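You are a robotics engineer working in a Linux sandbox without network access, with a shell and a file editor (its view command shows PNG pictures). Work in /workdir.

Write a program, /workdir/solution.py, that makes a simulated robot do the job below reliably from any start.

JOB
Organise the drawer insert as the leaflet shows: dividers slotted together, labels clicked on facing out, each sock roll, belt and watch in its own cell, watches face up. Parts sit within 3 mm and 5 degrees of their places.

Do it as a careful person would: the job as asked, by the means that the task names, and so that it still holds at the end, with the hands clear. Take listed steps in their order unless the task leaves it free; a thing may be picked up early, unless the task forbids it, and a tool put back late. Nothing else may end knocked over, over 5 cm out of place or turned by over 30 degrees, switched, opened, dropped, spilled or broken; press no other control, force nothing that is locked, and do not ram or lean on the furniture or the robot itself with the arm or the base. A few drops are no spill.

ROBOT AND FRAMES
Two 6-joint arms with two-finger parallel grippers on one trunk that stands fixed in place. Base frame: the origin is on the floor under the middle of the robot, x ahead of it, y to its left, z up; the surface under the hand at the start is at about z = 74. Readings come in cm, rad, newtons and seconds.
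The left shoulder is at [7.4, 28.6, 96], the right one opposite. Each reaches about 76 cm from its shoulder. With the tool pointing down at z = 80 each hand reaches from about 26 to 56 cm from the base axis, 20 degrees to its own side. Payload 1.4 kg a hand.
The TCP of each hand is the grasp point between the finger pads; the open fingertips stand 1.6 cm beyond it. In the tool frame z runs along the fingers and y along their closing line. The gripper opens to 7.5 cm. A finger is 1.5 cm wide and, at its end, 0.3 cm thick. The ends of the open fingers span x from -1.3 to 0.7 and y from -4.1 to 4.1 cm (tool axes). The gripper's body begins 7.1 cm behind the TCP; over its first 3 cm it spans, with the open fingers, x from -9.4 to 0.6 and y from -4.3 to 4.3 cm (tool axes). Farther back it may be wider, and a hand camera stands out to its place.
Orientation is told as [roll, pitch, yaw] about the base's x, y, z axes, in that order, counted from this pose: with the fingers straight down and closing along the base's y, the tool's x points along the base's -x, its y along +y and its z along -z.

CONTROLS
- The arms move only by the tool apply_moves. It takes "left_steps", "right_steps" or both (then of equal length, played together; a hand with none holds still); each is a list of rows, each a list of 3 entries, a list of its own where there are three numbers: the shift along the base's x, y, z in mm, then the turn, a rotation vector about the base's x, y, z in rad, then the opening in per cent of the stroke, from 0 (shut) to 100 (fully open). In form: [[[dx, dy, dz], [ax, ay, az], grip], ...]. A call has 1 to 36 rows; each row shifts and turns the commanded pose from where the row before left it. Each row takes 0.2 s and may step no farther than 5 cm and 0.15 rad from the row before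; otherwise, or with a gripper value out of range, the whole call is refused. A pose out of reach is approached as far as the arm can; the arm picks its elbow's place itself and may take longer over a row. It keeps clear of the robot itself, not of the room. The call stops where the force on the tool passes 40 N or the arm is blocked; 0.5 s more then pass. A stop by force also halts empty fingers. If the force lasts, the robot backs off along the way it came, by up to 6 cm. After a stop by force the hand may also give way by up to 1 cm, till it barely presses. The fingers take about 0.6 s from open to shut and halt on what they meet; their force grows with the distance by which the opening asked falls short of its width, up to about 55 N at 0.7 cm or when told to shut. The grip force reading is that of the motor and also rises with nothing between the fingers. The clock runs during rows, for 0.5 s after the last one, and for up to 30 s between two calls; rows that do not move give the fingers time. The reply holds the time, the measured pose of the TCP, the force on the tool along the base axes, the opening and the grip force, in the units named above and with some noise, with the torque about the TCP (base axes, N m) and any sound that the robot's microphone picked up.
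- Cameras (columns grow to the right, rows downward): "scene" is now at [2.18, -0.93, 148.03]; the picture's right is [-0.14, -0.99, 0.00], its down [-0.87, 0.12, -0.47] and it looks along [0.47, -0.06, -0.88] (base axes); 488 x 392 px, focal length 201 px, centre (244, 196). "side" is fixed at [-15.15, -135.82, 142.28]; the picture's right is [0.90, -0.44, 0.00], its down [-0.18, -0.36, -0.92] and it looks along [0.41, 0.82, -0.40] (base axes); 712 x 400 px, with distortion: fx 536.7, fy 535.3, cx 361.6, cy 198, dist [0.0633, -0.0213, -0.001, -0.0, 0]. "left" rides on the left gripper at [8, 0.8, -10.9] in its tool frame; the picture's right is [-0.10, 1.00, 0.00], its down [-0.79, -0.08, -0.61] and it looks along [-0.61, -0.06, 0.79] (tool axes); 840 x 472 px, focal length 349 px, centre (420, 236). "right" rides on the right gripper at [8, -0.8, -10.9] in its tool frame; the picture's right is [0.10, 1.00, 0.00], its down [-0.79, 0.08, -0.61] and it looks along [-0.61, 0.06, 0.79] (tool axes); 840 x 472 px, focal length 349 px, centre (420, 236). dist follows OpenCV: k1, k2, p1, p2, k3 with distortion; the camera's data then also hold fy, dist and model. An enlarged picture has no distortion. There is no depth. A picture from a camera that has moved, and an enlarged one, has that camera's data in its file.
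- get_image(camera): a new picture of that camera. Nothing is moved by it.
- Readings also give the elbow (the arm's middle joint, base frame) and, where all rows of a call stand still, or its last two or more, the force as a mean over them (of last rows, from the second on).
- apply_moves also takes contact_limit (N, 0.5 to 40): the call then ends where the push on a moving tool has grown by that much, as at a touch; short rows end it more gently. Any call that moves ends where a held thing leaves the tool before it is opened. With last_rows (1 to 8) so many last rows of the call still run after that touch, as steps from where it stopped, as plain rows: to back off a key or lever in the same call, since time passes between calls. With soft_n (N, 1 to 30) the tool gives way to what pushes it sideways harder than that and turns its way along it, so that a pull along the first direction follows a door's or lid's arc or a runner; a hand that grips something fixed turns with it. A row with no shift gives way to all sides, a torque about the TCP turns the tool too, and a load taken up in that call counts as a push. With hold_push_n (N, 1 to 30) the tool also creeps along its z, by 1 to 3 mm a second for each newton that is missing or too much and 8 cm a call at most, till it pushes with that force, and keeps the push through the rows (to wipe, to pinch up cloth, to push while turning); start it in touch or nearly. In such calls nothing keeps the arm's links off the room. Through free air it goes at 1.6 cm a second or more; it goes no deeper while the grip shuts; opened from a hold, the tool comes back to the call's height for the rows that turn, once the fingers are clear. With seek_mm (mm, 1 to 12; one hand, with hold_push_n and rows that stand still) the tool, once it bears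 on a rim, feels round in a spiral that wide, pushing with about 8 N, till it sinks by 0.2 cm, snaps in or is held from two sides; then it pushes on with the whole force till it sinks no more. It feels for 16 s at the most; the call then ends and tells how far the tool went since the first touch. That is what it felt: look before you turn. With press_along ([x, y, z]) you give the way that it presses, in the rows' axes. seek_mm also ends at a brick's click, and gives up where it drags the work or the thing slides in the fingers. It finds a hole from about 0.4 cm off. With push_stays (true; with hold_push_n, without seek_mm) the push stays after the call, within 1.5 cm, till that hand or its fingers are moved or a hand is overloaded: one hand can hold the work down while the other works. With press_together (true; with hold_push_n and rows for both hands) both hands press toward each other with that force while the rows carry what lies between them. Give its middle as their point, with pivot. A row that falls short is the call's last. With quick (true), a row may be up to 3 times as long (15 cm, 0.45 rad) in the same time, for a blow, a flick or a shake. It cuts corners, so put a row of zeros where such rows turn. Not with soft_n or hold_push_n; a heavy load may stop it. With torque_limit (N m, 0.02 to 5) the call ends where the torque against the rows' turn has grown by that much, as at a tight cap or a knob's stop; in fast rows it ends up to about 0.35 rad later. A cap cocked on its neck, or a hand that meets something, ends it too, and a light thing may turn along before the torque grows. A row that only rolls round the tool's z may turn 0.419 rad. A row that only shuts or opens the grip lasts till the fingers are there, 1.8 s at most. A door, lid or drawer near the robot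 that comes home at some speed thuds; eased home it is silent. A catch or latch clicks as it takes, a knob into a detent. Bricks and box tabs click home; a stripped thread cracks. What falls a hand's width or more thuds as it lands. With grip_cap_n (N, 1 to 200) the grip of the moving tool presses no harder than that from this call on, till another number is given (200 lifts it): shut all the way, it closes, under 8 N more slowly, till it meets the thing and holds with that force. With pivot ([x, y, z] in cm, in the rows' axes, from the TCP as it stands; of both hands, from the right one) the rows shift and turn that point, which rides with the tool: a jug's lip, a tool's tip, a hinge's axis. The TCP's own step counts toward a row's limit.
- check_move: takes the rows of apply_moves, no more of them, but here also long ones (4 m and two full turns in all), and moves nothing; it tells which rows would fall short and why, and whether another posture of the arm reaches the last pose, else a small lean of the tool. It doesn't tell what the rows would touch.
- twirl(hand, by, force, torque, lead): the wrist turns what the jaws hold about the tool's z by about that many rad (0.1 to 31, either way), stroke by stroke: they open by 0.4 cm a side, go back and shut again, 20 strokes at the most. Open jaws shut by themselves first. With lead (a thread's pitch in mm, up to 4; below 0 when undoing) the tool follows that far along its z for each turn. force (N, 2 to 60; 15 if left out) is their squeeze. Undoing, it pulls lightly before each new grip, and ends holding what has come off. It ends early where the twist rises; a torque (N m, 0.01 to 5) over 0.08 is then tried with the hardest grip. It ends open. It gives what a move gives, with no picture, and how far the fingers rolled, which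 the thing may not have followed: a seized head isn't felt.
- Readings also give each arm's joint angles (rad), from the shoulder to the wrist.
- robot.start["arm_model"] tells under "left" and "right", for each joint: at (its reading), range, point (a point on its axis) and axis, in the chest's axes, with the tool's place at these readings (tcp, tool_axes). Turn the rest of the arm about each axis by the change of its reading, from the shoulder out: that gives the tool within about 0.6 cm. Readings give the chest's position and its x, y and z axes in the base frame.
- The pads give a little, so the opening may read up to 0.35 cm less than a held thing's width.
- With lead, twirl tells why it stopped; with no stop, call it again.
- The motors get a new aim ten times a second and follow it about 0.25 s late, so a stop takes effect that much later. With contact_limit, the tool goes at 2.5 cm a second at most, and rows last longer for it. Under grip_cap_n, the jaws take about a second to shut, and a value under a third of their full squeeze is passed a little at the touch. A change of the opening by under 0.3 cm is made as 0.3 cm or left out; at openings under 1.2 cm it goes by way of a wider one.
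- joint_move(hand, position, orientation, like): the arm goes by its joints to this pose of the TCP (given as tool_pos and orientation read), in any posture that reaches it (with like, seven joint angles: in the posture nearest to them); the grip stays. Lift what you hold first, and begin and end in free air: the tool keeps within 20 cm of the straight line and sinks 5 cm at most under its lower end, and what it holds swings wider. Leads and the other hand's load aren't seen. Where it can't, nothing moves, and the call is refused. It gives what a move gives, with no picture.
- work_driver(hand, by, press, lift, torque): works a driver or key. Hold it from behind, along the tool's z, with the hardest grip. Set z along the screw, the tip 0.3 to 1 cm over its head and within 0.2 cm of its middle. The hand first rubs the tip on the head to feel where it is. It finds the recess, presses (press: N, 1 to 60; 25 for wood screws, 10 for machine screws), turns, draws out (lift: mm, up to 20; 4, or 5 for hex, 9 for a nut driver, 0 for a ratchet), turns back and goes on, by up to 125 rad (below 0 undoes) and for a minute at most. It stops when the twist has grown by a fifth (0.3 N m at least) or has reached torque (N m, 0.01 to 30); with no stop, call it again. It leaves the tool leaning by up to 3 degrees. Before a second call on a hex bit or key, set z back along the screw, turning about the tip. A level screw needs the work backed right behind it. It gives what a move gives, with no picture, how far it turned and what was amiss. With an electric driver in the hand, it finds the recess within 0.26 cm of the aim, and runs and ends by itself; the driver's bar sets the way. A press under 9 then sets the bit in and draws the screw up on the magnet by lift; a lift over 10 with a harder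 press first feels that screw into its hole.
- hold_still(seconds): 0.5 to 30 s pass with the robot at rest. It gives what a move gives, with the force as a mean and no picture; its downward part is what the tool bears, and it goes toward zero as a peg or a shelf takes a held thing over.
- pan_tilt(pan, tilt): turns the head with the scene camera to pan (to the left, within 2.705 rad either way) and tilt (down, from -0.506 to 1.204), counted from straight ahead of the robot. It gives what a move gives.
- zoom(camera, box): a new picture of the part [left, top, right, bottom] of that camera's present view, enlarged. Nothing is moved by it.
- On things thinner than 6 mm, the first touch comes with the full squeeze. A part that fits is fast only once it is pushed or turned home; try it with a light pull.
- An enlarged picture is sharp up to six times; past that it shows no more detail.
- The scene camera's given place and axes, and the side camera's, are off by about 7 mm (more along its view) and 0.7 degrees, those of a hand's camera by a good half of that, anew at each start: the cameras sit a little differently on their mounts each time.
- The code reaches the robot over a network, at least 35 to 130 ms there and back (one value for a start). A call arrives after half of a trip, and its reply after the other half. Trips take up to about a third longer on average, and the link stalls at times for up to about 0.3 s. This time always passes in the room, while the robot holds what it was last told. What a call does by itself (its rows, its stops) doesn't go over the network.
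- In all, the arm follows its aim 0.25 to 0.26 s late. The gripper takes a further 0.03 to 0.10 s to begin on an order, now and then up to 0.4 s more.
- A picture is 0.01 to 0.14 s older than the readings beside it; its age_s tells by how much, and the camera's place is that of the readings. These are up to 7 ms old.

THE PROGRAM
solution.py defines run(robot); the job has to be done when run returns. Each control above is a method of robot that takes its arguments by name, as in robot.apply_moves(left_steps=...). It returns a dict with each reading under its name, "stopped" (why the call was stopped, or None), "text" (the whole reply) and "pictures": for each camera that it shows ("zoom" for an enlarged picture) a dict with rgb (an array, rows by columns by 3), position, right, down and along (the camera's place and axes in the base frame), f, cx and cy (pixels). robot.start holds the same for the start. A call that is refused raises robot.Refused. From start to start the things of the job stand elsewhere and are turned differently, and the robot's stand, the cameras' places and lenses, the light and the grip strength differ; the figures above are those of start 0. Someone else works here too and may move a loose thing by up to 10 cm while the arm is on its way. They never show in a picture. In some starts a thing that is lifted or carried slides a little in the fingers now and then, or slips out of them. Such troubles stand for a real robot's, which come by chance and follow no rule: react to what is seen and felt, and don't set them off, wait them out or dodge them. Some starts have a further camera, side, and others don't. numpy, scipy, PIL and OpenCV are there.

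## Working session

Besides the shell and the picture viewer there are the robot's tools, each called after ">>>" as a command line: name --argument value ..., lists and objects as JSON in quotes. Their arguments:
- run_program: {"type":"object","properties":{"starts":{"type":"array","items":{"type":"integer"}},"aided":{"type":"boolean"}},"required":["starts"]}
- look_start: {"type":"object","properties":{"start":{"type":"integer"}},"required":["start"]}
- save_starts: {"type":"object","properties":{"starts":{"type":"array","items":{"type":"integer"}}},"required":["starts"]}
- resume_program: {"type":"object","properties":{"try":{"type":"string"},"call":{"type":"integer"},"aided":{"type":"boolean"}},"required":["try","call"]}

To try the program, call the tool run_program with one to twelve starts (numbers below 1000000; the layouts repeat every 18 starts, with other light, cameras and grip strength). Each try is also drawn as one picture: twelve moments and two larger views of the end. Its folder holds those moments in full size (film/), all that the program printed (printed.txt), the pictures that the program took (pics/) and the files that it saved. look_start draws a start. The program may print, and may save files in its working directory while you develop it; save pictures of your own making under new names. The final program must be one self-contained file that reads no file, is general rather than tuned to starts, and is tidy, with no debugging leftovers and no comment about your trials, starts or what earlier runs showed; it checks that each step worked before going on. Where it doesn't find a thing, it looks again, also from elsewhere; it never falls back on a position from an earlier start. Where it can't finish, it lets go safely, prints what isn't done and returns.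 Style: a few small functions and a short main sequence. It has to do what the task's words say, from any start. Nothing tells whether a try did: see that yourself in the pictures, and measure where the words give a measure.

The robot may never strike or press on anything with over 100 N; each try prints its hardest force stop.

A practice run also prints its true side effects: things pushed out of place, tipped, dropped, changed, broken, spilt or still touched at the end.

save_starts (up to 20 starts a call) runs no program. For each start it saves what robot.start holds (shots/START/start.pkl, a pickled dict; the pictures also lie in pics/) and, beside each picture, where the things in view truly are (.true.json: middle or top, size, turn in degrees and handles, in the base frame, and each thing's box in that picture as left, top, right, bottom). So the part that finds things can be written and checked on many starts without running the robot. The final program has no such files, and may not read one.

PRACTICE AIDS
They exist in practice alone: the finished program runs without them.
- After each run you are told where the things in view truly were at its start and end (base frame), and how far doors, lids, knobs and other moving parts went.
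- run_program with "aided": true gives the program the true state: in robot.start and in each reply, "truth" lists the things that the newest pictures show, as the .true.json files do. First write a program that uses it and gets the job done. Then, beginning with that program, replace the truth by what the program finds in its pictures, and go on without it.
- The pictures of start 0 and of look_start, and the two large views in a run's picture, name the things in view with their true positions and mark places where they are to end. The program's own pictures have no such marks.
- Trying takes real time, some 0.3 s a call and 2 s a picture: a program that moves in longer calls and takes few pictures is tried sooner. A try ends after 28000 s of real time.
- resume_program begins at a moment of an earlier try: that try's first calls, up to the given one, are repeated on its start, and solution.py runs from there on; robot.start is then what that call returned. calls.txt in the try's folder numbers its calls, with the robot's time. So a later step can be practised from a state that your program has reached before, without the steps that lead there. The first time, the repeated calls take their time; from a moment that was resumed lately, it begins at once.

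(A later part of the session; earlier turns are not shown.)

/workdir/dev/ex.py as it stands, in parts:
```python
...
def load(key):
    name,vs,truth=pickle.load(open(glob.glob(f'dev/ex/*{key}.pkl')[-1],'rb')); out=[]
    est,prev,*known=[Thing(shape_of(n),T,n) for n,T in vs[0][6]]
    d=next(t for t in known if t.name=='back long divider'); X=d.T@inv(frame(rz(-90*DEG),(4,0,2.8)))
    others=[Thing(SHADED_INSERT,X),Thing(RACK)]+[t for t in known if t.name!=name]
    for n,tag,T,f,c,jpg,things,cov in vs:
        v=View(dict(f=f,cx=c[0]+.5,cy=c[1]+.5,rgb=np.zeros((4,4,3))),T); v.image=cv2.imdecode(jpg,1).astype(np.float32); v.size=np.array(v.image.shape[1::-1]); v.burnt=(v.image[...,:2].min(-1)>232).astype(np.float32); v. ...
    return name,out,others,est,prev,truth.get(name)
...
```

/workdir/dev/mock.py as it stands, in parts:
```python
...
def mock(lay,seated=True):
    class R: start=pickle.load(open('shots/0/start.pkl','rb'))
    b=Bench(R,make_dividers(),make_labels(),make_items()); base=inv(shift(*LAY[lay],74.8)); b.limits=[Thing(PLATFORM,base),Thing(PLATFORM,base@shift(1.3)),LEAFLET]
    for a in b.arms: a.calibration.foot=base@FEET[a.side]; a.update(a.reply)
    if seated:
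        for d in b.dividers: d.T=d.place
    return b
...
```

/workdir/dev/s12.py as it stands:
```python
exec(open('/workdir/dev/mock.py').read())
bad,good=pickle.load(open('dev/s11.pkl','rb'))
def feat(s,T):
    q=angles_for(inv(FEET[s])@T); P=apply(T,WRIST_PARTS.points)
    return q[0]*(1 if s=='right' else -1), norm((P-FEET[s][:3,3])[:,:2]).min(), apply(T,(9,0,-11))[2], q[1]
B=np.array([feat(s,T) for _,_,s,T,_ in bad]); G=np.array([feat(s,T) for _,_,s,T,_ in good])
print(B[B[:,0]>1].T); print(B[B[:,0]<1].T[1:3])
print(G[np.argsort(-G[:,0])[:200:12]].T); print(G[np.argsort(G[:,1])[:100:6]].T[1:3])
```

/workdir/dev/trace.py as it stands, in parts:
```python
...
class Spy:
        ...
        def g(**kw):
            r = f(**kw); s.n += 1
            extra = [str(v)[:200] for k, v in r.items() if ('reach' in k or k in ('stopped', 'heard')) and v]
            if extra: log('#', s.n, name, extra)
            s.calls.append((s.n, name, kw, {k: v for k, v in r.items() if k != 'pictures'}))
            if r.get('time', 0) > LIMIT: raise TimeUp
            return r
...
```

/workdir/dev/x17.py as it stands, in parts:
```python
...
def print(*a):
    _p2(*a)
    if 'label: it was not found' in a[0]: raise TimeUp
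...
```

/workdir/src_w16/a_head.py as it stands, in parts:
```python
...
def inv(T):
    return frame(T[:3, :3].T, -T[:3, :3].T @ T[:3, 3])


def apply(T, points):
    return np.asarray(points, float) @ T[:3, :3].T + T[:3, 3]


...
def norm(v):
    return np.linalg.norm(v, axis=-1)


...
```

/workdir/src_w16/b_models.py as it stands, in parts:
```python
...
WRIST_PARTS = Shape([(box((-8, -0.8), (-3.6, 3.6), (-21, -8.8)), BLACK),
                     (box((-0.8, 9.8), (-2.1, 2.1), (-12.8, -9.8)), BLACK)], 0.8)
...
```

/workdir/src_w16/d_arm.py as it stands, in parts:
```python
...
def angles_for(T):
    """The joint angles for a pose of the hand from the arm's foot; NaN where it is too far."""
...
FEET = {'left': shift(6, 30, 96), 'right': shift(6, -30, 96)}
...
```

```bash
cd /workdir; timeout 200 python dev/s12.py; grep -n "room(" src/*.py; grep -n "WRIST_PARTS" src/*.py; cat src/g_carry.py
```

```text
[[ 1.29  1.3   1.31  1.33  1.28  1.23  1.28  1.28  1.28  1.28  1.28  1.28]
 [44.44 44.49 44.45 44.13 44.95 46.64 44.82 44.83 45.22 45.   44.93 45.02]
 [94.5  95.5  95.63 97.86 84.48 93.39 85.49 86.05 84.54 85.81 85.72 85.9 ]
 [ 0.97  0.97  0.96  0.92  1.03  1.05  1.02  1.02  1.06  1.02  1.01  1.01]]
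[[ 5.85  6.52  6.91  6.65  6.54  6.76  6.01  6.6   6.75  6.18  6.7   6.52  6.54  6.1   6.54  5.79  6.69 12.46]
 [98.68 96.13 96.77 94.39 94.34 97.12 95.73 97.2  97.23 95.83 94.51 94.43 97.42 98.2  94.98 98.24 94.06 95.07]]
[[  1.33   1.3    1.3    1.28   1.28   1.28   1.27   1.27   1.27   1.27   1.27   1.26   1.26   1.25   1.25   1.23   1.23]
 [ 38.63  43.8   43.6   44.47  44.67  45.19  42.69  45.12  45.34  44.98  42.64  45.4   44.92  45.4   45.1   46.6   44.8 ]
 [101.11  97.55 101.89  95.25  86.42  84.34  90.48  87.3   85.1   90.62  90.98  84.62  92.13  85.    98.02  93.11  91.94]
 [  0.86   0.96   0.88   0.97   1.01   1.07   0.85   1.01   1.07   0.95   0.84   1.14   1.02   1.15   0.99   1.05   1.  ]]
[[  1.58   5.92   6.01   6.24   6.39   6.42   6.46   6.5    6.51   6.54   6.56   6.59   6.6    6.62   6.64   6.65   6.66]
 [103.54  95.12  95.73  91.68  89.34  89.34  89.3   88.84 104.5   96.1   88.81  89.27  91.28  89.19  89.17  90.31  96.28]]
src/e_motion.py:71:    def room(self, T):
src/e_motion.py:102:            if self.room(raised(self.T, rise)) > 0:
src/e_motion.py:139:        if min(self.room(pose) for pose in poses) < -0.04:
src/e_motion.py:181:        def room(q):
src/e_motion.py:184:        needed = np.minimum(room(self.q), room(goal))
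src/e_motion.py:192:            if all((room(q) >= needed).all() for q in path):
src/f_bench.py:27:    return [T for T in poses if arm.room(T) > 0.12 and in_sight(apply(inv(T), point))]
src/f_bench.py:61:        return arm.room(T) > 0.06 and clearance(arm.parts(T), self.obstacles(arm), margin) >= margin
src/f_bench.py:64:        if arm.room(T) < -0.04:
src/f_bench.py:85:            pose = next((T for T in poses if self.right.room(T) > 0.1), None)
src/g_carry.py:83:    if hand[2, 2] > -0.35 or arm.room(hand) < 0:
src/g_carry.py:85:    return min(1.0, (min(arm.room(hand), arm.room(raised(hand, headroom))) - 0.08) / 0.25)
src/g_carry.py:156:        if arm.room(hand) > 0 and norm(whole) > 0.15:
src/i_labels.py:101:            if self.drags % 2 == 0 and arm.room(hand) > 0:
src/j_items.py:31:        return pose if arm.room(pose) > 0.06 else raised(hand, 6)
src/b_models.py:19:WRIST_PARTS = Shape([(box((-8, -0.8), (-3.6, 3.6), (-21, -8.8)), BLACK),
src/e_motion.py:61:        parts = hand_parts(T, self.width if width is None else width) + [Thing(WRIST_PARTS, T)]
src/g_carry.py:93:               clearance([body, Thing(WRIST_PARTS, hand)], obstacles, 1.6) - 0.6)
# ---------------------------------------------------------------- picking up and putting down

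Grasp = namedtuple('Grasp', 'T width cost')     # the hand's pose on a part, and the width it holds
Spot = namedtuple('Spot', 'put rest way cost', defaults=[0.0])   # where a part is let go and rests, and how
Shove = namedtuple('Shove', 'worth arm way hand step')   # a way to move a part without a proper grasp
LAST_RESORT = 2.0                               # the cost of a grasp that is only taken at need
SHOVE_LEANS = (0, 12, 22, *range(30, 66, 5))


class Part(Thing):
    """A thing that has to be brought to its place; its kind tells how it is found, held and checked."""
    squeeze, loose = 200, (0.12, 3.0)   # the force of the grip on it; how far it shifts and turns in that
    hover, headroom = 4.5, 6.0          # how far over a spot it is brought, and the arm has to reach
    watched = True                      # whether the right hand's camera is to watch it being fitted
    drags = 4                           # how often it may yet be drawn over the ground

    def __init__(self, name, shape, place, T=None):
        super().__init__(shape, T, name)
        self.place, self.origin, self.known, self.done = place, T, T is not None, False
        self.breadth, self.failed = 1.6 * norm(np.ptp(shape.corners, axis=0)), []

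    def slack(self, T):
        """How much wider than it the fingers open to take it from a pose."""
        return 1.0

    def stops(self, bench):
        return []

    def refuges(self, bench):
        """Where else it can be laid down when it cannot go back to where it came from."""
        return []

    def look_around(self, bench, spot):
        """Tells whether things that could be in the way at a spot have been moved, and finds them again."""
        return False

    def vantage(self, arm, hand):
        """Where the hand takes a last look before it goes to this pose."""
        return raised(hand, 6)

    def colour_test(self, views, others):
        """A function that tells how much its colour in these views speaks for a trial of it."""
        return lambda trial: 0.0

    def find_hold(self, views, others, hand):
        """Fits it to views of the hand that holds it."""
        (slide, turn), axes = self.loose, hand[:3, :3]
        near = spread([slide, 0.04, slide], [0.2 * turn, turn, 0.2 * turn], axes)
        far = spread([0.5, 0.02, 0.5], [0.1, min(125 / self.breadth, 12), 0.1], axes)
        measure(self, views, others, near, far, hand[:3, 3])

    def nearly_placed(self):
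        """Whether all that it lacks is a shift over the ground."""
        return False

    def shoves(self, bench):
        """The ways to move it when it needs no grasp, or lies where none will do."""
        return plan_drags(bench, self)

    def clearing(self, bench):
        """The straight shift over the ground that best frees it from the things around it."""
        if bench.on_insert(self.T):
            return min((item.place[:2, 3] - self.middle()[:2] for item in bench.items), key=norm)
        corners = apply(self.T, self.shape.corners)
        sides = ConvexHull(corners[:, :2]).equations
        edges = np.vstack([apply(t.T, t.shape.points) for t in bench.things(self) + bench.bounds()])
        near = (edges[:, 2] > corners[:, 2].min() - 0.3) & (norm((edges - self.middle())[:, :2]) < 12)
        edges = np.unique(np.round(edges[near, :2] * 5), axis=0) / 5
        steps = np.arange(0.1, 6, 0.2)[:, None, None] * rounded(1, 1, 2, 48)
        room = np.array([((edges - ring[:, None]) @ sides[:, :2].T + sides[:, 2]).max(2).min(1) for ring in steps])
        free = np.minimum.accumulate(room) > min(room[0].min(), 0.3) - 0.1
        merit = np.minimum(room, 2.5) - 0.1 * steps[..., 0] - 0.05 * norm(steps) + 9 * free
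        return steps.reshape(-1, 2)[merit.argmax()]


def grasp_at(centre, R, depth, width, cost=0.0):
    """A grasp whose fingertips go this deep past a centre."""
    return Grasp(frame(R, centre) @ shift(0.13, 0, depth - 1.52), width, cost)


def reach_ease(arm, hand, headroom):
    """How easily an arm reaches a pose and the way up from it, up to 1; below 0: not safely."""
    if hand[2, 2] > -0.35 or arm.room(hand) < 0:
        return -9.0
    return min(1.0, (min(arm.room(hand), arm.room(raised(hand, headroom))) - 0.08) / 0.25)


def space_ease(hand, opening, obstacles):
    """How much room a hand has at a pose, up to 1; below 0: too little."""
    *fingers, body = hand_parts(hand, opening)
    return min(1.0, (clearance(fingers, obstacles, 0.3) - 0.09) / 0.06,
               (clearance(hand_parts(raised(hand, 0.4), opening)[:2], obstacles, 0.6) - 0.12) / 0.4,
               clearance([body, Thing(WRIST_PARTS, hand)], obstacles, 1.6) - 0.6)


def shuts_freely(hand, width, obstacles):
    return clearance(hand_parts(hand, width)[:2], obstacles, 0.1) > 0


def strain(hand):
    """A cost for leaning; a high one where that lays the hand's camera flat or one finger over the other."""
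    return 0.5 * np.arccos(-hand[2, 2].clip(-1, 1)) ** 2 + 2 * (hand[2, 0] < -0.75) + 3 * hand[2, 1] ** 2


def plan_move(bench, part):
    """The arm, grasp and spot that begin the shortest series of regrasps to the part's place."""
    obstacles, memory = bench.things(part) + bench.bounds(), {}
    choices = list(itertools.product(bench.arms, part.grasps()))
    favoured = [(arm, grasp) for arm, grasp in choices if grasp.cost < LAST_RESORT and not any(
        a is arm and abs(g.T - grasp.T).max() < 0.3 for a, g in part.failed)]

    def recall(function, hand, key, *args):
        entry = function, (hand.round(2) + 0.0).tobytes(), key
        if entry not in memory:
            memory[entry] = function(*args)
        return memory[entry]

    def moves(T, level, least):
        """The worth of each way from a pose to the spots of a level, given with their onward worth."""
        for arm, grasp in favoured if least >= 0 else choices:
            for spot, onward in level:
                ends = (T @ grasp.T, grasp.width + part.slack(T)), (spot.put @ grasp.T, grasp.width + 0.4)
                ease = recall(reach_ease, ends[0][0], (arm, 0), arm, ends[0][0], 6)
                if ease <= least:
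                    break
                ease = min(ease, recall(reach_ease, ends[1][0], (arm, 1), arm, ends[1][0], part.headroom))
                for hand, opening in ends:
                    if ease > least:
                        ease = min(ease, recall(space_ease, hand, opening, hand, opening, obstacles))
                if ease > least and recall(shuts_freely, ends[0][0], 0, ends[0][0], grasp.width, obstacles):
                    yield onward + ease - grasp.cost - sum(strain(hand) for hand, _ in ends), arm, grasp, spot

    for least in (0.0, -0.3):
        level, rest = [(goal, -goal.cost) for goal in part.goals(bench)], part.stops(bench)
        while level:
            best = max(moves(part.T, level, least), key=lambda move: move[0], default=None)
            if best:
                return best[1:]
            worth = [[move[0] for move in moves(stop.rest, level, least + 0.1)] for stop in rest]
            level = [(stop, max(w)) for stop, w in zip(rest, worth) if w]
            rest = [stop for stop, w in zip(rest, worth) if not w]
    return None, None, None


def plan_drags(bench, part):
    """The ways to set the shut fingers on the top of a part and to draw it clear."""
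    corners, obstacles = apply(part.T, part.shape.corners), bench.things(part) + bench.bounds()
    whole, tips, plans = part.clearing(bench), box((-0.72, 0.46), (-0.29, 0.29), (1.52,)), []
    top = corners[corners[:, 2] > corners[:, 2].max() - 0.2].mean(0)
    top[:2] -= 0.17 * np.ptp(corners[:, 2]) * whole / norm(whole)     # behind the middle, lest it tip
    for arm, lean, spin in itertools.product(bench.arms, SHOVE_LEANS, range(-105, 106, 15)):
        away = top - arm.calibration.foot[:3, 3]
        hand = hand_pose(top + (0, 0, 1), np.arctan2(away[1], away[0]), lean * DEG) @ frame(rz(spin * DEG))
        heights = tips @ hand[2, :3]
        hand = hand @ shift(*-tips[heights < heights.min() + 0.05].mean(0))
        if arm.room(hand) > 0 and norm(whole) > 0.15:
            for _ in range(3):
                hand = shift(z=-clearance(hand_parts(hand, 0), [part])) @ hand
            ease = {k: min(reach_ease(arm, T, 5), space_ease(T, 0, obstacles))
                    for k in (0, 0.4, 1) for T in [shift(*k * whole) @ hand]}
            plans += [Shove(min(ease[0], ease[k]) + 3 * k - strain(hand), arm, drag, hand, k * whole)
                      for k in (0.4, 1) if min(ease[0], ease[k]) > -0.3]
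    return plans


def drag(bench, arm, hand, step):
    """Bears lightly on a part with the shut fingers and draws it over the ground."""
    bench.make_way(arm)
    arm.span = 0.0
    arm.grip(0, 1)
    bench.travel(arm, raised(hand, 5))
    bench.look(arm)
    arm.settle(shift(z=0.7) @ hand, 0.15)
    arm.slide(hand, 0.7, False)
    arm.bear(hand, (0, 0, -3), hand[:3, 3])
    goal = shift(*step * (1 + 0.2 / norm(step))) @ arm.T
    for _ in range(12):
        left = gap(arm.T, goal)
        if left[:2] @ step < 0.1 * norm(step) or left[2] > 0.6:
            break
        arm.urge(shift(*left[:2] / max(1, norm(left[:2]))) @ arm.T)
    arm.relax()
    arm.back_off(5)


def pick_up(bench, arm, part, grasp):
    """Takes a part and lifts it, once it has been seen in its place from right above."""
    bench.make_way(arm, part.watched)
    arm.grip(grasp.width + part.slack(part.T), 1)
    bench.travel(arm, part.vantage(arm, part.T @ grasp.T))
    part.confirm(bench, arm)
    hand = part.T @ grasp.T
    arm.settle(raised(hand, 2.5), 0.2)
    arm.descend(raised(hand, 1.1), 0.2)
    arm.descend(hand, 0.12)
    arm.settle(hand, 0.45, tries=4)
    if norm(gap(hand, arm.T)[:3]) > 0.5:
        raise Trouble('the fingers do not get down beside it')
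    arm.grip(0, 1, grip_cap_n=part.squeeze)
    log('  picked', bench.robot.n, 'width', arm.width, 'of', grasp.width, 'force', arm.reply[arm.side + '_grasp_force'], gap(hand, arm.T)[:3])
    if not 0.5 * grasp.width < arm.width < grasp.width + 0.9:
        raise Trouble('the fingers did not catch it')
    x = gap(inv(grasp.T), inv(arm.T) @ part.T)
    part.T, arm.span = arm.T @ nudge(inv(grasp.T), x * [1, 0, 1, 0, 1, 0]), grasp.width
    arm.take(part)
    arm.back_off()


def measure(part, views, others, near, far, centre):
    """Fits a part to views within the near doubt; or within the far one, where that is clearly better."""
    results, bonus = [], part.colour_test(views, others)
    for afar, scale, handicap in ((0, 1, 0), (0, 0.5, 0.03), (1, 1, 0.1), (1, 1, 0.1)):
        trial = Thing(part.shape, part.T)
        if afar:
            match(views, [trial], others, far, centre)
        share = fit(views, [trial], others, scale * near, centre)[0]
        results.append((share + bonus(trial) - handicap, trial.T))
        if results[0][0] > 0.8:
            break
    log('  measure', part.name, *[(round(float(s), 2), gap(part.T, T)[:3], (gap(part.T, T)[3:] / DEG).round(1)) for s, T in results[:1] + sorted(results[1:], key=lambda r: -r[0])[:1]])
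    share, part.T = max(results, key=lambda r: r[0])
    for v in views: keep(None, 'measure', v, [part])
    return share


def check_hold(bench, arm):
    """Measures where a held part sits between the fingers, in which it may have slid."""
    part = arm.held
    views = [bench.look(arm)] + bench.watch(part.middle(), part.breadth)
    part.find_hold(views, bench.scenery(), arm.T)
    arm.take(part)


def set_down(bench, arm, place):
    """Lowers a part stage by stage, watching that it does not catch on anything, and lets go."""
    hand = place @ inv(arm.hold)
    arm.settle(shift(z=arm.held.hover - 1.5) @ hand, 0.25)
    for height, within in ((2.5, 0.25), (0.5, 0.1), (0, 0.13)):
        arm.descend(shift(z=height) @ hand, within)
    log('  set down', gap(place, arm.held.T)[:3], gap(place, arm.held.T)[3:] / DEG)
    room = clearance(hand_parts(arm.T, arm.span)[:2], bench.things(), 0.8)
    log('  room', round(room, 2))
    arm.let_go(max(2 * room - 0.2, 0.45))


def cramped(bench, arm, spot):
    """Whether the hand, as it now holds its part, would run into something at a spot."""
    return clearance(arm.parts(spot.put @ inv(arm.hold))[:4], bench.things() + bench.bounds(), 0.1) < -0.1


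def deliver(bench, arm, spot, tries=4):
    """Brings the held part to a spot and leaves it there."""
    part = arm.held
    try:
        bench.travel(arm, shift(z=part.hover) @ spot.put @ inv(arm.hold))
        X = bench.follow_insert() if bench.on_insert(spot.put) else np.eye(4)
        if not np.allclose(X, np.eye(4)):
            spot = spot._replace(put=X @ spot.put, rest=X @ spot.rest)
            bench.travel(arm, shift(z=part.hover) @ spot.put @ inv(arm.hold))
        check_hold(bench, arm)
        if cramped(bench, arm, spot) and part.refuges(bench):
            tries = 1
            raise Trouble('it has shifted too far in the fingers')
        spot.way(bench, arm, spot.put)
        part.T = spot.rest
    except Trouble as trouble:
        if not arm.held or tries == 1:
            raise
        print(f'{part.name}: {trouble}; trying again')
        arm.back_off(max(1.0, spot.put[2, 3] + part.hover - part.T[2, 3]))
        deliver(bench, arm, spot, tries - 1)


def lay_down(bench, arm):
    """Takes a held part back to where it came from, or else to the nearest refuge within reach."""
    spots = sorted(arm.held.refuges(bench), key=lambda spot: norm(gap(arm.held.T, spot.put)[3:]))
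    hands = [(spot, spot.put @ inv(arm.hold)) for spot in spots]
    spots = [spot for spot, hand in hands if reach_ease(arm, hand, arm.held.headroom) > 0
             and space_ease(hand, arm.width, bench.things() + bench.bounds()) > 0]
    spots = [Spot(arm.held.origin, arm.held.origin, set_down)] + spots[:2]
    for spot in sorted(spots, key=lambda spot: cramped(bench, arm, spot)):
        with contextlib.suppress(Trouble):
            if arm.held:
                arm.back_off(np.clip(RIM_Z + 3 - apply(arm.held.T, arm.held.shape.corners)[:, 2].min(), 2, 7))
                deliver(bench, arm, spot, 1)


def recover(bench, arm):
    """Frees a hand after a mishap."""
    if arm.held:
        lay_down(bench, arm)
    with contextlib.suppress(Trouble):
        arm.let_go()
    with contextlib.suppress(Trouble):
        if arm.astray:
            arm.back_off(2)


def after_mishap(bench, part, arm, grasp):
    """Frees the hands, and takes it that a part which was being handled has fallen straight down."""
    part.known = False
    part.failed += [(arm, grasp)] if grasp else []
    for hand in bench.arms:
        if hand is arm or hand.astray:
            recover(bench, hand)
    if arm:
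        part.T = shift(z=min(0, max(part.origin[2, 3], 2.4) - part.middle()[2])) @ part.T


def bring(bench, part, mishaps=4):
    """Brings a part to its place, by way of stops where one grasp will not do."""
    for _ in range(mishaps + 12):
        arm = grasp = None
        try:
            if not part.known:
                bench.follow_insert()
                part.locate(bench)
                part.known = True
            if part.done or not mishaps:
                break
            part.origin, bench.focus = part.T, part.middle()
            if not (part.nearly_placed() and part.drags):
                arm, grasp, spot = plan_move(bench, part)
            if arm and part.look_around(bench, spot):
                arm, grasp, spot = plan_move(bench, part)
            if not arm and part.drags and (part.nearly_placed() or part.goals(bench)):
                shoves = part.shoves(bench)
                part.known, part.drags = False, part.drags - 1 if shoves else 0
                if shoves:
                    _, arm, way, hand, step = max(shoves, key=lambda shove: shove.worth)
                    log('DRAG', part.name, bench.robot.n, step, arm.side, describe(hand), way is drag)
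                    way(bench, arm, hand, step)
                    part.T = shift(*step) @ part.origin
                continue
            if not arm:
                log('NO PLAN', part.name, part.T)
                print(f'{part.name}: no way was found to bring it from where it lies to its place')
                break
            log('MOVE', part.name, bench.robot.n, arm.side, grasp.width, 'from', part.T[:3, 3], describe(part.T @ grasp.T), 'to', spot.put[:3, 3], describe(spot.put @ grasp.T), spot.way.__name__, 't', arm.reply['time'])
            pick_up(bench, arm, part, grasp)
            deliver(bench, arm, spot)
            part.review(bench, arm)
        except (Trouble, ValueError) as trouble:
            print(f'{part.name}: {trouble}')
            log('TROUBLE', bench.robot.n, part.name, trouble)
            after_mishap(bench, part, arm, grasp)
            mishaps -= 1
            if mishaps < 0:
                break
```

```bash
cd /workdir; sed -n 15,26p src/b_models.py; cat > dev/s13.py <<'E'
exec(open('/workdir/dev/mock.py').read())
import collections
bad,good=pickle.load(open('dev/s11.pkl','rb'))
def feat(s,T):
    q=angles_for(inv(FEET[s])@T); P=apply(T,WRIST_PARTS.points)
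    return q[0]*(1 if s=='right' else -1), norm((P-FEET[s][:3,3])[:,:2]).min(), apply(T,(9,0,-11))[2], norm((apply(T,WRIST_PARTS.corners)-FEET[s][:3,3])[:,:2]).min(), norm((apply(T,(9.8,0,-11))-FEET[s][:3,3])[:2]),norm((apply(T,(9.8,0,-11))-FEET[s][:3,3]))
G=collections.defaultdict(list)
for r,_,s,T,_ in good: G[r].append(feat(s,T))
for r in sorted(G): g=np.array(G[r]); print(r,len(g),g[:,0].max().round(2),(g[:,0]>1.1).sum(),g[:,1].min().round(1),(g[:,1]<9).sum())
for r,c,s,T,_ in bad: print(r,c,s,np.round(feat(s,T),2))
E
timeout 200 python dev/s13.py; ls runs/055_start206/ck*; cat dev/ck.py
```

```text
    return Shape([(np.vstack([tip, waist]), BLACK), (np.vstack([waist, root]), BLACK)], 0.25)


FINGERS = finger(-1), finger(1)
WRIST_PARTS = Shape([(box((-8, -0.8), (-3.6, 3.6), (-21, -8.8)), BLACK),
                     (box((-0.8, 9.8), (-2.1, 2.1), (-12.8, -9.8)), BLACK)], 0.8)
GUARD = Shape([(box((-17, 15), (-13, 13), (-30, 9)), BLACK)], 3)      # room left around an idle hand
BACKDROP = Shape([(box((-9, 3), (-9, 9), (1.6, 1.61)), WHITE)], 50)


@functools.lru_cache(None)
def palm(half):
022_start18 50 1.24 9 15.7 0
022_start29 8 0.98 0 35.7 0
022_start33 2 0.85 0 43.4 0
023_start18 12 1.04 0 17.7 0
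023_start21 271 1.12 18 12.6 0
023_start22 132 1.05 0 10.4 0
023_start29 72 0.99 0 17.7 0
023_start33 8 0.94 0 14.0 0
026_start36 220 1.21 60 12.5 0
026_start37 98 1.02 0 13.9 0
026_start38 99 1.12 14 11.6 0
026_start39 163 1.11 8 17.2 0
026_start40 150 1.05 0 15.4 0
026_start41 120 1.21 2 12.2 0
026_start42 151 1.11 7 16.2 0
026_start43 45 1.02 0 21.2 0
026_start44 280 1.33 84 12.6 0
026_start45 111 1.09 0 14.6 0
026_start48 2 0.68 0 48.2 0
026_start53 2 0.74 0 44.2 0
027_start36 132 1.12 7 8.0 5
027_start37 26 0.95 0 20.9 0
027_start38 57 1.02 0 14.7 0
027_start39 134 1.23 36 12.5 0
027_start41 67 1.06 0 41.9 0
027_start43 46 0.93 0 16.5 0
027_start44 198 1.26 35 6.2 7
027_start45 84 1.19 13 18.9 0
027_start47 47 1.04 0 24.5 0
027_start48 25 0.93 0 19.2 0
027_start51 2 0.86 0 42.9 0
027_start53 26 0.94 0 19.8 0
029_start54 232 1.21 6 5.7 13
029_start55 35 1.22 1 10.6 0
029_start56 138 1.22 25 9.1 0
029_start57 127 1.18 9 6.0 3
029_start59 149 1.1 0 12.9 0
029_start60 208 1.03 0 10.2 0
029_start61 51 0.99 0 12.4 0
029_start62 147 1.23 3 6.4 8
029_start64 164 1.25 3 6.6 5
029_start65 36 1.04 0 12.0 0
029_start66 27 0.93 0 22.4 0
029_start68 87 1.08 0 10.6 0
030_start72 322 1.28 12 6.4 3
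030_start73 45 0.96 0 13.3 0
030_start74 144 1.1 0 9.7 0
030_start75 185 1.3 30 12.3 0
030_start76 136 1.15 14 10.6 0
030_start77 169 1.06 0 12.5 0
030_start78 138 1.1 1 13.7 0
030_start79 52 0.99 0 12.1 0
030_start80 96 1.08 0 13.6 0
030_start81 198 1.09 0 11.2 0
030_start82 97 1.0 0 7.9 9
030_start83 93 1.28 5 12.9 0
031_start84 51 0.93 0 40.8 0
031_start85 98 1.05 0 11.2 0
031_start86 79 1.02 0 12.0 0
031_start87 2 0.81 0 43.7 0
031_start88 188 1.12 13 7.2 1
031_start89 50 1.02 0 16.1 0
031_start90 262 1.21 50 9.7 0
031_start91 56 1.02 0 10.8 0
031_start92 161 1.12 15 9.6 0
031_start93 247 1.14 19 13.1 0
031_start94 165 1.19 17 11.5 0
031_start95 89 1.06 0 12.9 0
033_start100 172 1.12 19 9.5 0
033_start101 27 0.9 0 13.6 0
033_start102 42 0.94 0 40.9 0
033_start103 96 1.05 0 32.9 0
033_start105 70 0.98 0 42.4 0
033_start107 36 1.02 0 15.7 0
033_start109 54 1.02 0 13.8 0
033_start111 161 1.22 19 10.5 0
033_start96 227 1.1 1 13.5 0
033_start97 60 1.02 0 11.9 0
033_start98 314 1.28 48 6.0 17
033_start99 146 1.1 0 11.6 0
037_start112 142 1.19 13 8.8 1
037_start113 87 1.06 0 10.0 0
037_start114 171 1.11 5 15.3 0
037_start115 69 1.02 0 12.0 0
037_start116 289 1.27 57 6.4 9
037_start117 134 1.09 0 14.1 0
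037_start118 142 1.12 10 12.3 0
037_start119 36 1.04 0 18.1 0
037_start120 34 0.93 0 40.9 0
037_start121 79 1.05 0 12.4 0
037_start122 59 1.02 0 12.2 0
037_start123 84 1.11 1 19.3 0
038_start124 150 1.12 15 12.9 0
038_start125 45 1.03 0 15.3 0
038_start126 239 1.21 44 10.2 0
038_start127 48 1.0 0 10.0 0
038_start128 136 1.12 18 9.1 0
038_start129 371 1.31 69 1.6 5
038_start130 147 1.18 11 8.7 1
038_start131 96 1.23 1 12.7 0
041_start133 57 1.02 0 11.5 0
041_start134 430 1.33 61 6.7 23
041_start135 154 1.1 1 14.2 0
041_start137 34 1.05 0 13.8 0
042_start144 213 1.2 36 9.8 0
042_start145 50 1.02 0 10.6 0
042_start146 157 1.12 13 9.2 0
042_start147 195 1.23 39 10.5 0
042_start148 148 1.13 11 8.8 1
042_start149 88 1.05 0 12.9 0
042_start150 193 1.11 6 15.3 0
042_start151 54 1.02 0 12.2 0
042_start152 380 1.28 70 5.8 31
042_start153 148 1.1 0 12.1 0
042_start154 120 1.12 12 12.3 0
042_start155 23 1.04 0 16.9 0
043_start102 41 0.93 0 40.9 0
043_start105 70 0.97 0 42.2 0
043_start145 53 1.02 0 10.7 0
043_start148 269 1.19 111 8.7 1
045_start160 50 1.03 0 16.5 0
047_start160 14 1.02 0 28.0 0
050_start168 170 1.11 6 14.4 0
050_start169 50 1.01 0 9.7 0
050_start170 368 1.28 49 6.4 42
050_start171 131 1.08 0 13.6 0
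050_start172 131 1.12 14 10.3 0
050_start173 48 1.03 0 13.6 0
050_start174 33 0.93 0 15.9 0
050_start175 93 1.05 0 12.4 0
050_start176 67 1.03 0 12.0 0
050_start177 74 1.04 0 42.1 0
050_start178 152 1.12 10 13.1 0
050_start179 41 1.02 0 15.8 0
051_start180 253 1.21 38 6.5 5
051_start181 60 1.15 4 10.6 0
051_start182 173 1.12 14 9.7 0
051_start183 179 1.22 17 10.7 0
051_start184 161 1.17 16 8.8 1
051_start185 70 1.06 0 12.7 0
051_start186 166 1.11 5 13.7 0
051_start187 65 1.16 2 12.0 0
051_start188 295 1.27 49 6.5 6
051_start192 42 0.93 0 40.7 0
051_start195 71 0.98 0 42.2 0
051_start196 156 1.13 7 14.0 0
055_start197 38 1.02 0 15.7 0
055_start199 49 1.14 2 15.3 0
055_start204 215 1.11 7 13.6 0
055_start205 90 1.02 0 16.9 0
055_start206 424 1.28 48 5.9 47
055_start207 150 1.08 0 12.6 0
055_start208 125 1.12 13 12.2 0
055_start209 28 1.04 0 17.1 0
055_start210 38 0.93 0 40.7 0
055_start211 94 1.05 0 19.7 0
055_start212 61 1.06 0 12.1 0
055_start215 42 1.06 0 16.1 0
056_start206 72 1.28 4 5.0 43
057_start211 20 0.99 0 41.1 0
026_start44 828 right [ 1.29 44.44 94.5  44.42 54.46 54.48]
026_start44 841 right [ 1.3  44.49 95.5  44.47 54.22 54.22]
026_start44 851 right [ 1.31 44.45 95.63 44.42 53.87 53.87]
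026_start44 859 right [ 1.33 44.13 97.86 44.11 53.32 53.36]
033_start98 633 left [ 1.28 44.95 84.48 44.94 46.17 47.71]
038_start129 1072 left [ 1.23 46.64 93.39 46.64 52.45 52.52]
042_start152 630 left [ 1.28 44.82 85.49 44.81 46.01 47.31]
042_start152 654 left [ 1.28 44.83 86.05 44.83 46.   47.17]
042_start152 1158 right [ 0.24  5.85 98.68  5.8   6.68  7.23]
042_start152 1172 right [-0.24  6.52 96.13  6.5   7.16  7.16]
050_start170 626 left [ 1.28 45.22 84.54 45.21 46.42 47.93]
050_start170 635 right [-0.38  6.91 96.77  6.99  6.93  6.97]
050_start170 1122 right [-0.23  6.65 94.39  6.62  7.88  8.03]
050_start170 1124 right [-0.23  6.54 94.34  6.51  7.79  7.95]
055_start206 653 left [ 1.28 45.   85.81 44.99 46.2  47.42]
055_start206 662 right [-0.38  6.76 97.12  6.75  7.05  7.14]
055_start206 671 right [-0.31  6.01 95.73  6.01  6.61  6.62]
055_start206 689 left [ 1.28 44.93 85.72 44.93 46.14 47.38]
055_start206 698 right [-0.38  6.6  97.2   6.59  6.95  7.06]
055_start206 950 right [-0.38  6.75 97.23  6.74  7.07  7.18]
055_start206 959 right [-0.28  6.18 95.83  6.17  6.68  6.69]
055_start206 1334 right [-0.23  6.7  94.51  6.67  7.71  7.84]
055_start206 1336 right [-0.23  6.52 94.43  6.49  7.53  7.68]
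056_start206 656 left [ 1.28 45.02 85.9  45.01 46.22 47.42]
056_start206 665 right [-0.38  6.54 97.42  6.53  7.01  7.16]
056_start206 672 right [-0.32  6.1  98.2   6.03  7.97  8.28]
056_start206 681 right [ 0.63  6.54 94.98  6.51  8.09  8.17]
056_start206 735 right [-0.21  5.79 98.24  5.73  7.18  7.55]
056_start206 749 right [-0.22  6.69 94.06  6.67  7.6   7.83]
056_start206 768 right [ 0.25 12.46 95.07 12.43 17.09 17.1 ]
runs/055_start206/ck_1028_grey_sock.pkl
runs/055_start206/ck_1105_black_belt.pkl
runs/055_start206/ck_1172_brown_belt.pkl
runs/055_start206/ck_1247_cream_belt.pkl
runs/055_start206/ck_1286_gold_watch.pkl
runs/055_start206/ck_129_front_long_divider.pkl
runs/055_start206/ck_1459_blue_watch.pkl
runs/055_start206/ck_1496_red_watch.pkl
runs/055_start206/ck_1509_teal_sock.pkl
runs/055_start206/ck_162_right_short_divider.pkl
runs/055_start206/ck_194_middle_short_divider.pkl
runs/055_start206/ck_227_left_short_divider.pkl
runs/055_start206/ck_332_pink_label.pkl
runs/055_start206/ck_430_green_label.pkl
runs/055_start206/ck_592_yellow_label.pkl
runs/055_start206/ck_647_white_sock.pkl
runs/055_start206/ck_701_grey_sock.pkl
runs/055_start206/ck_761_black_sock.pkl
runs/055_start206/ck_862_pink_sock.pkl
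runs/055_start206/ck_901_teal_sock.pkl
runs/055_start206/ck_90_back_long_divider.pkl
runs/055_start206/ck_943_red_sock.pkl
exec(open('/workdir/dev/mock.py').read())
import io
def load_ck(path):
    class U(pickle.Unpickler):
        def persistent_load(s,p): return None if p[0] in 'RN' else globals()[p[1]] if p[0]=='G' else globals()[p[1]][p[2]][0]
    return U(open(path,'rb')).load()
```

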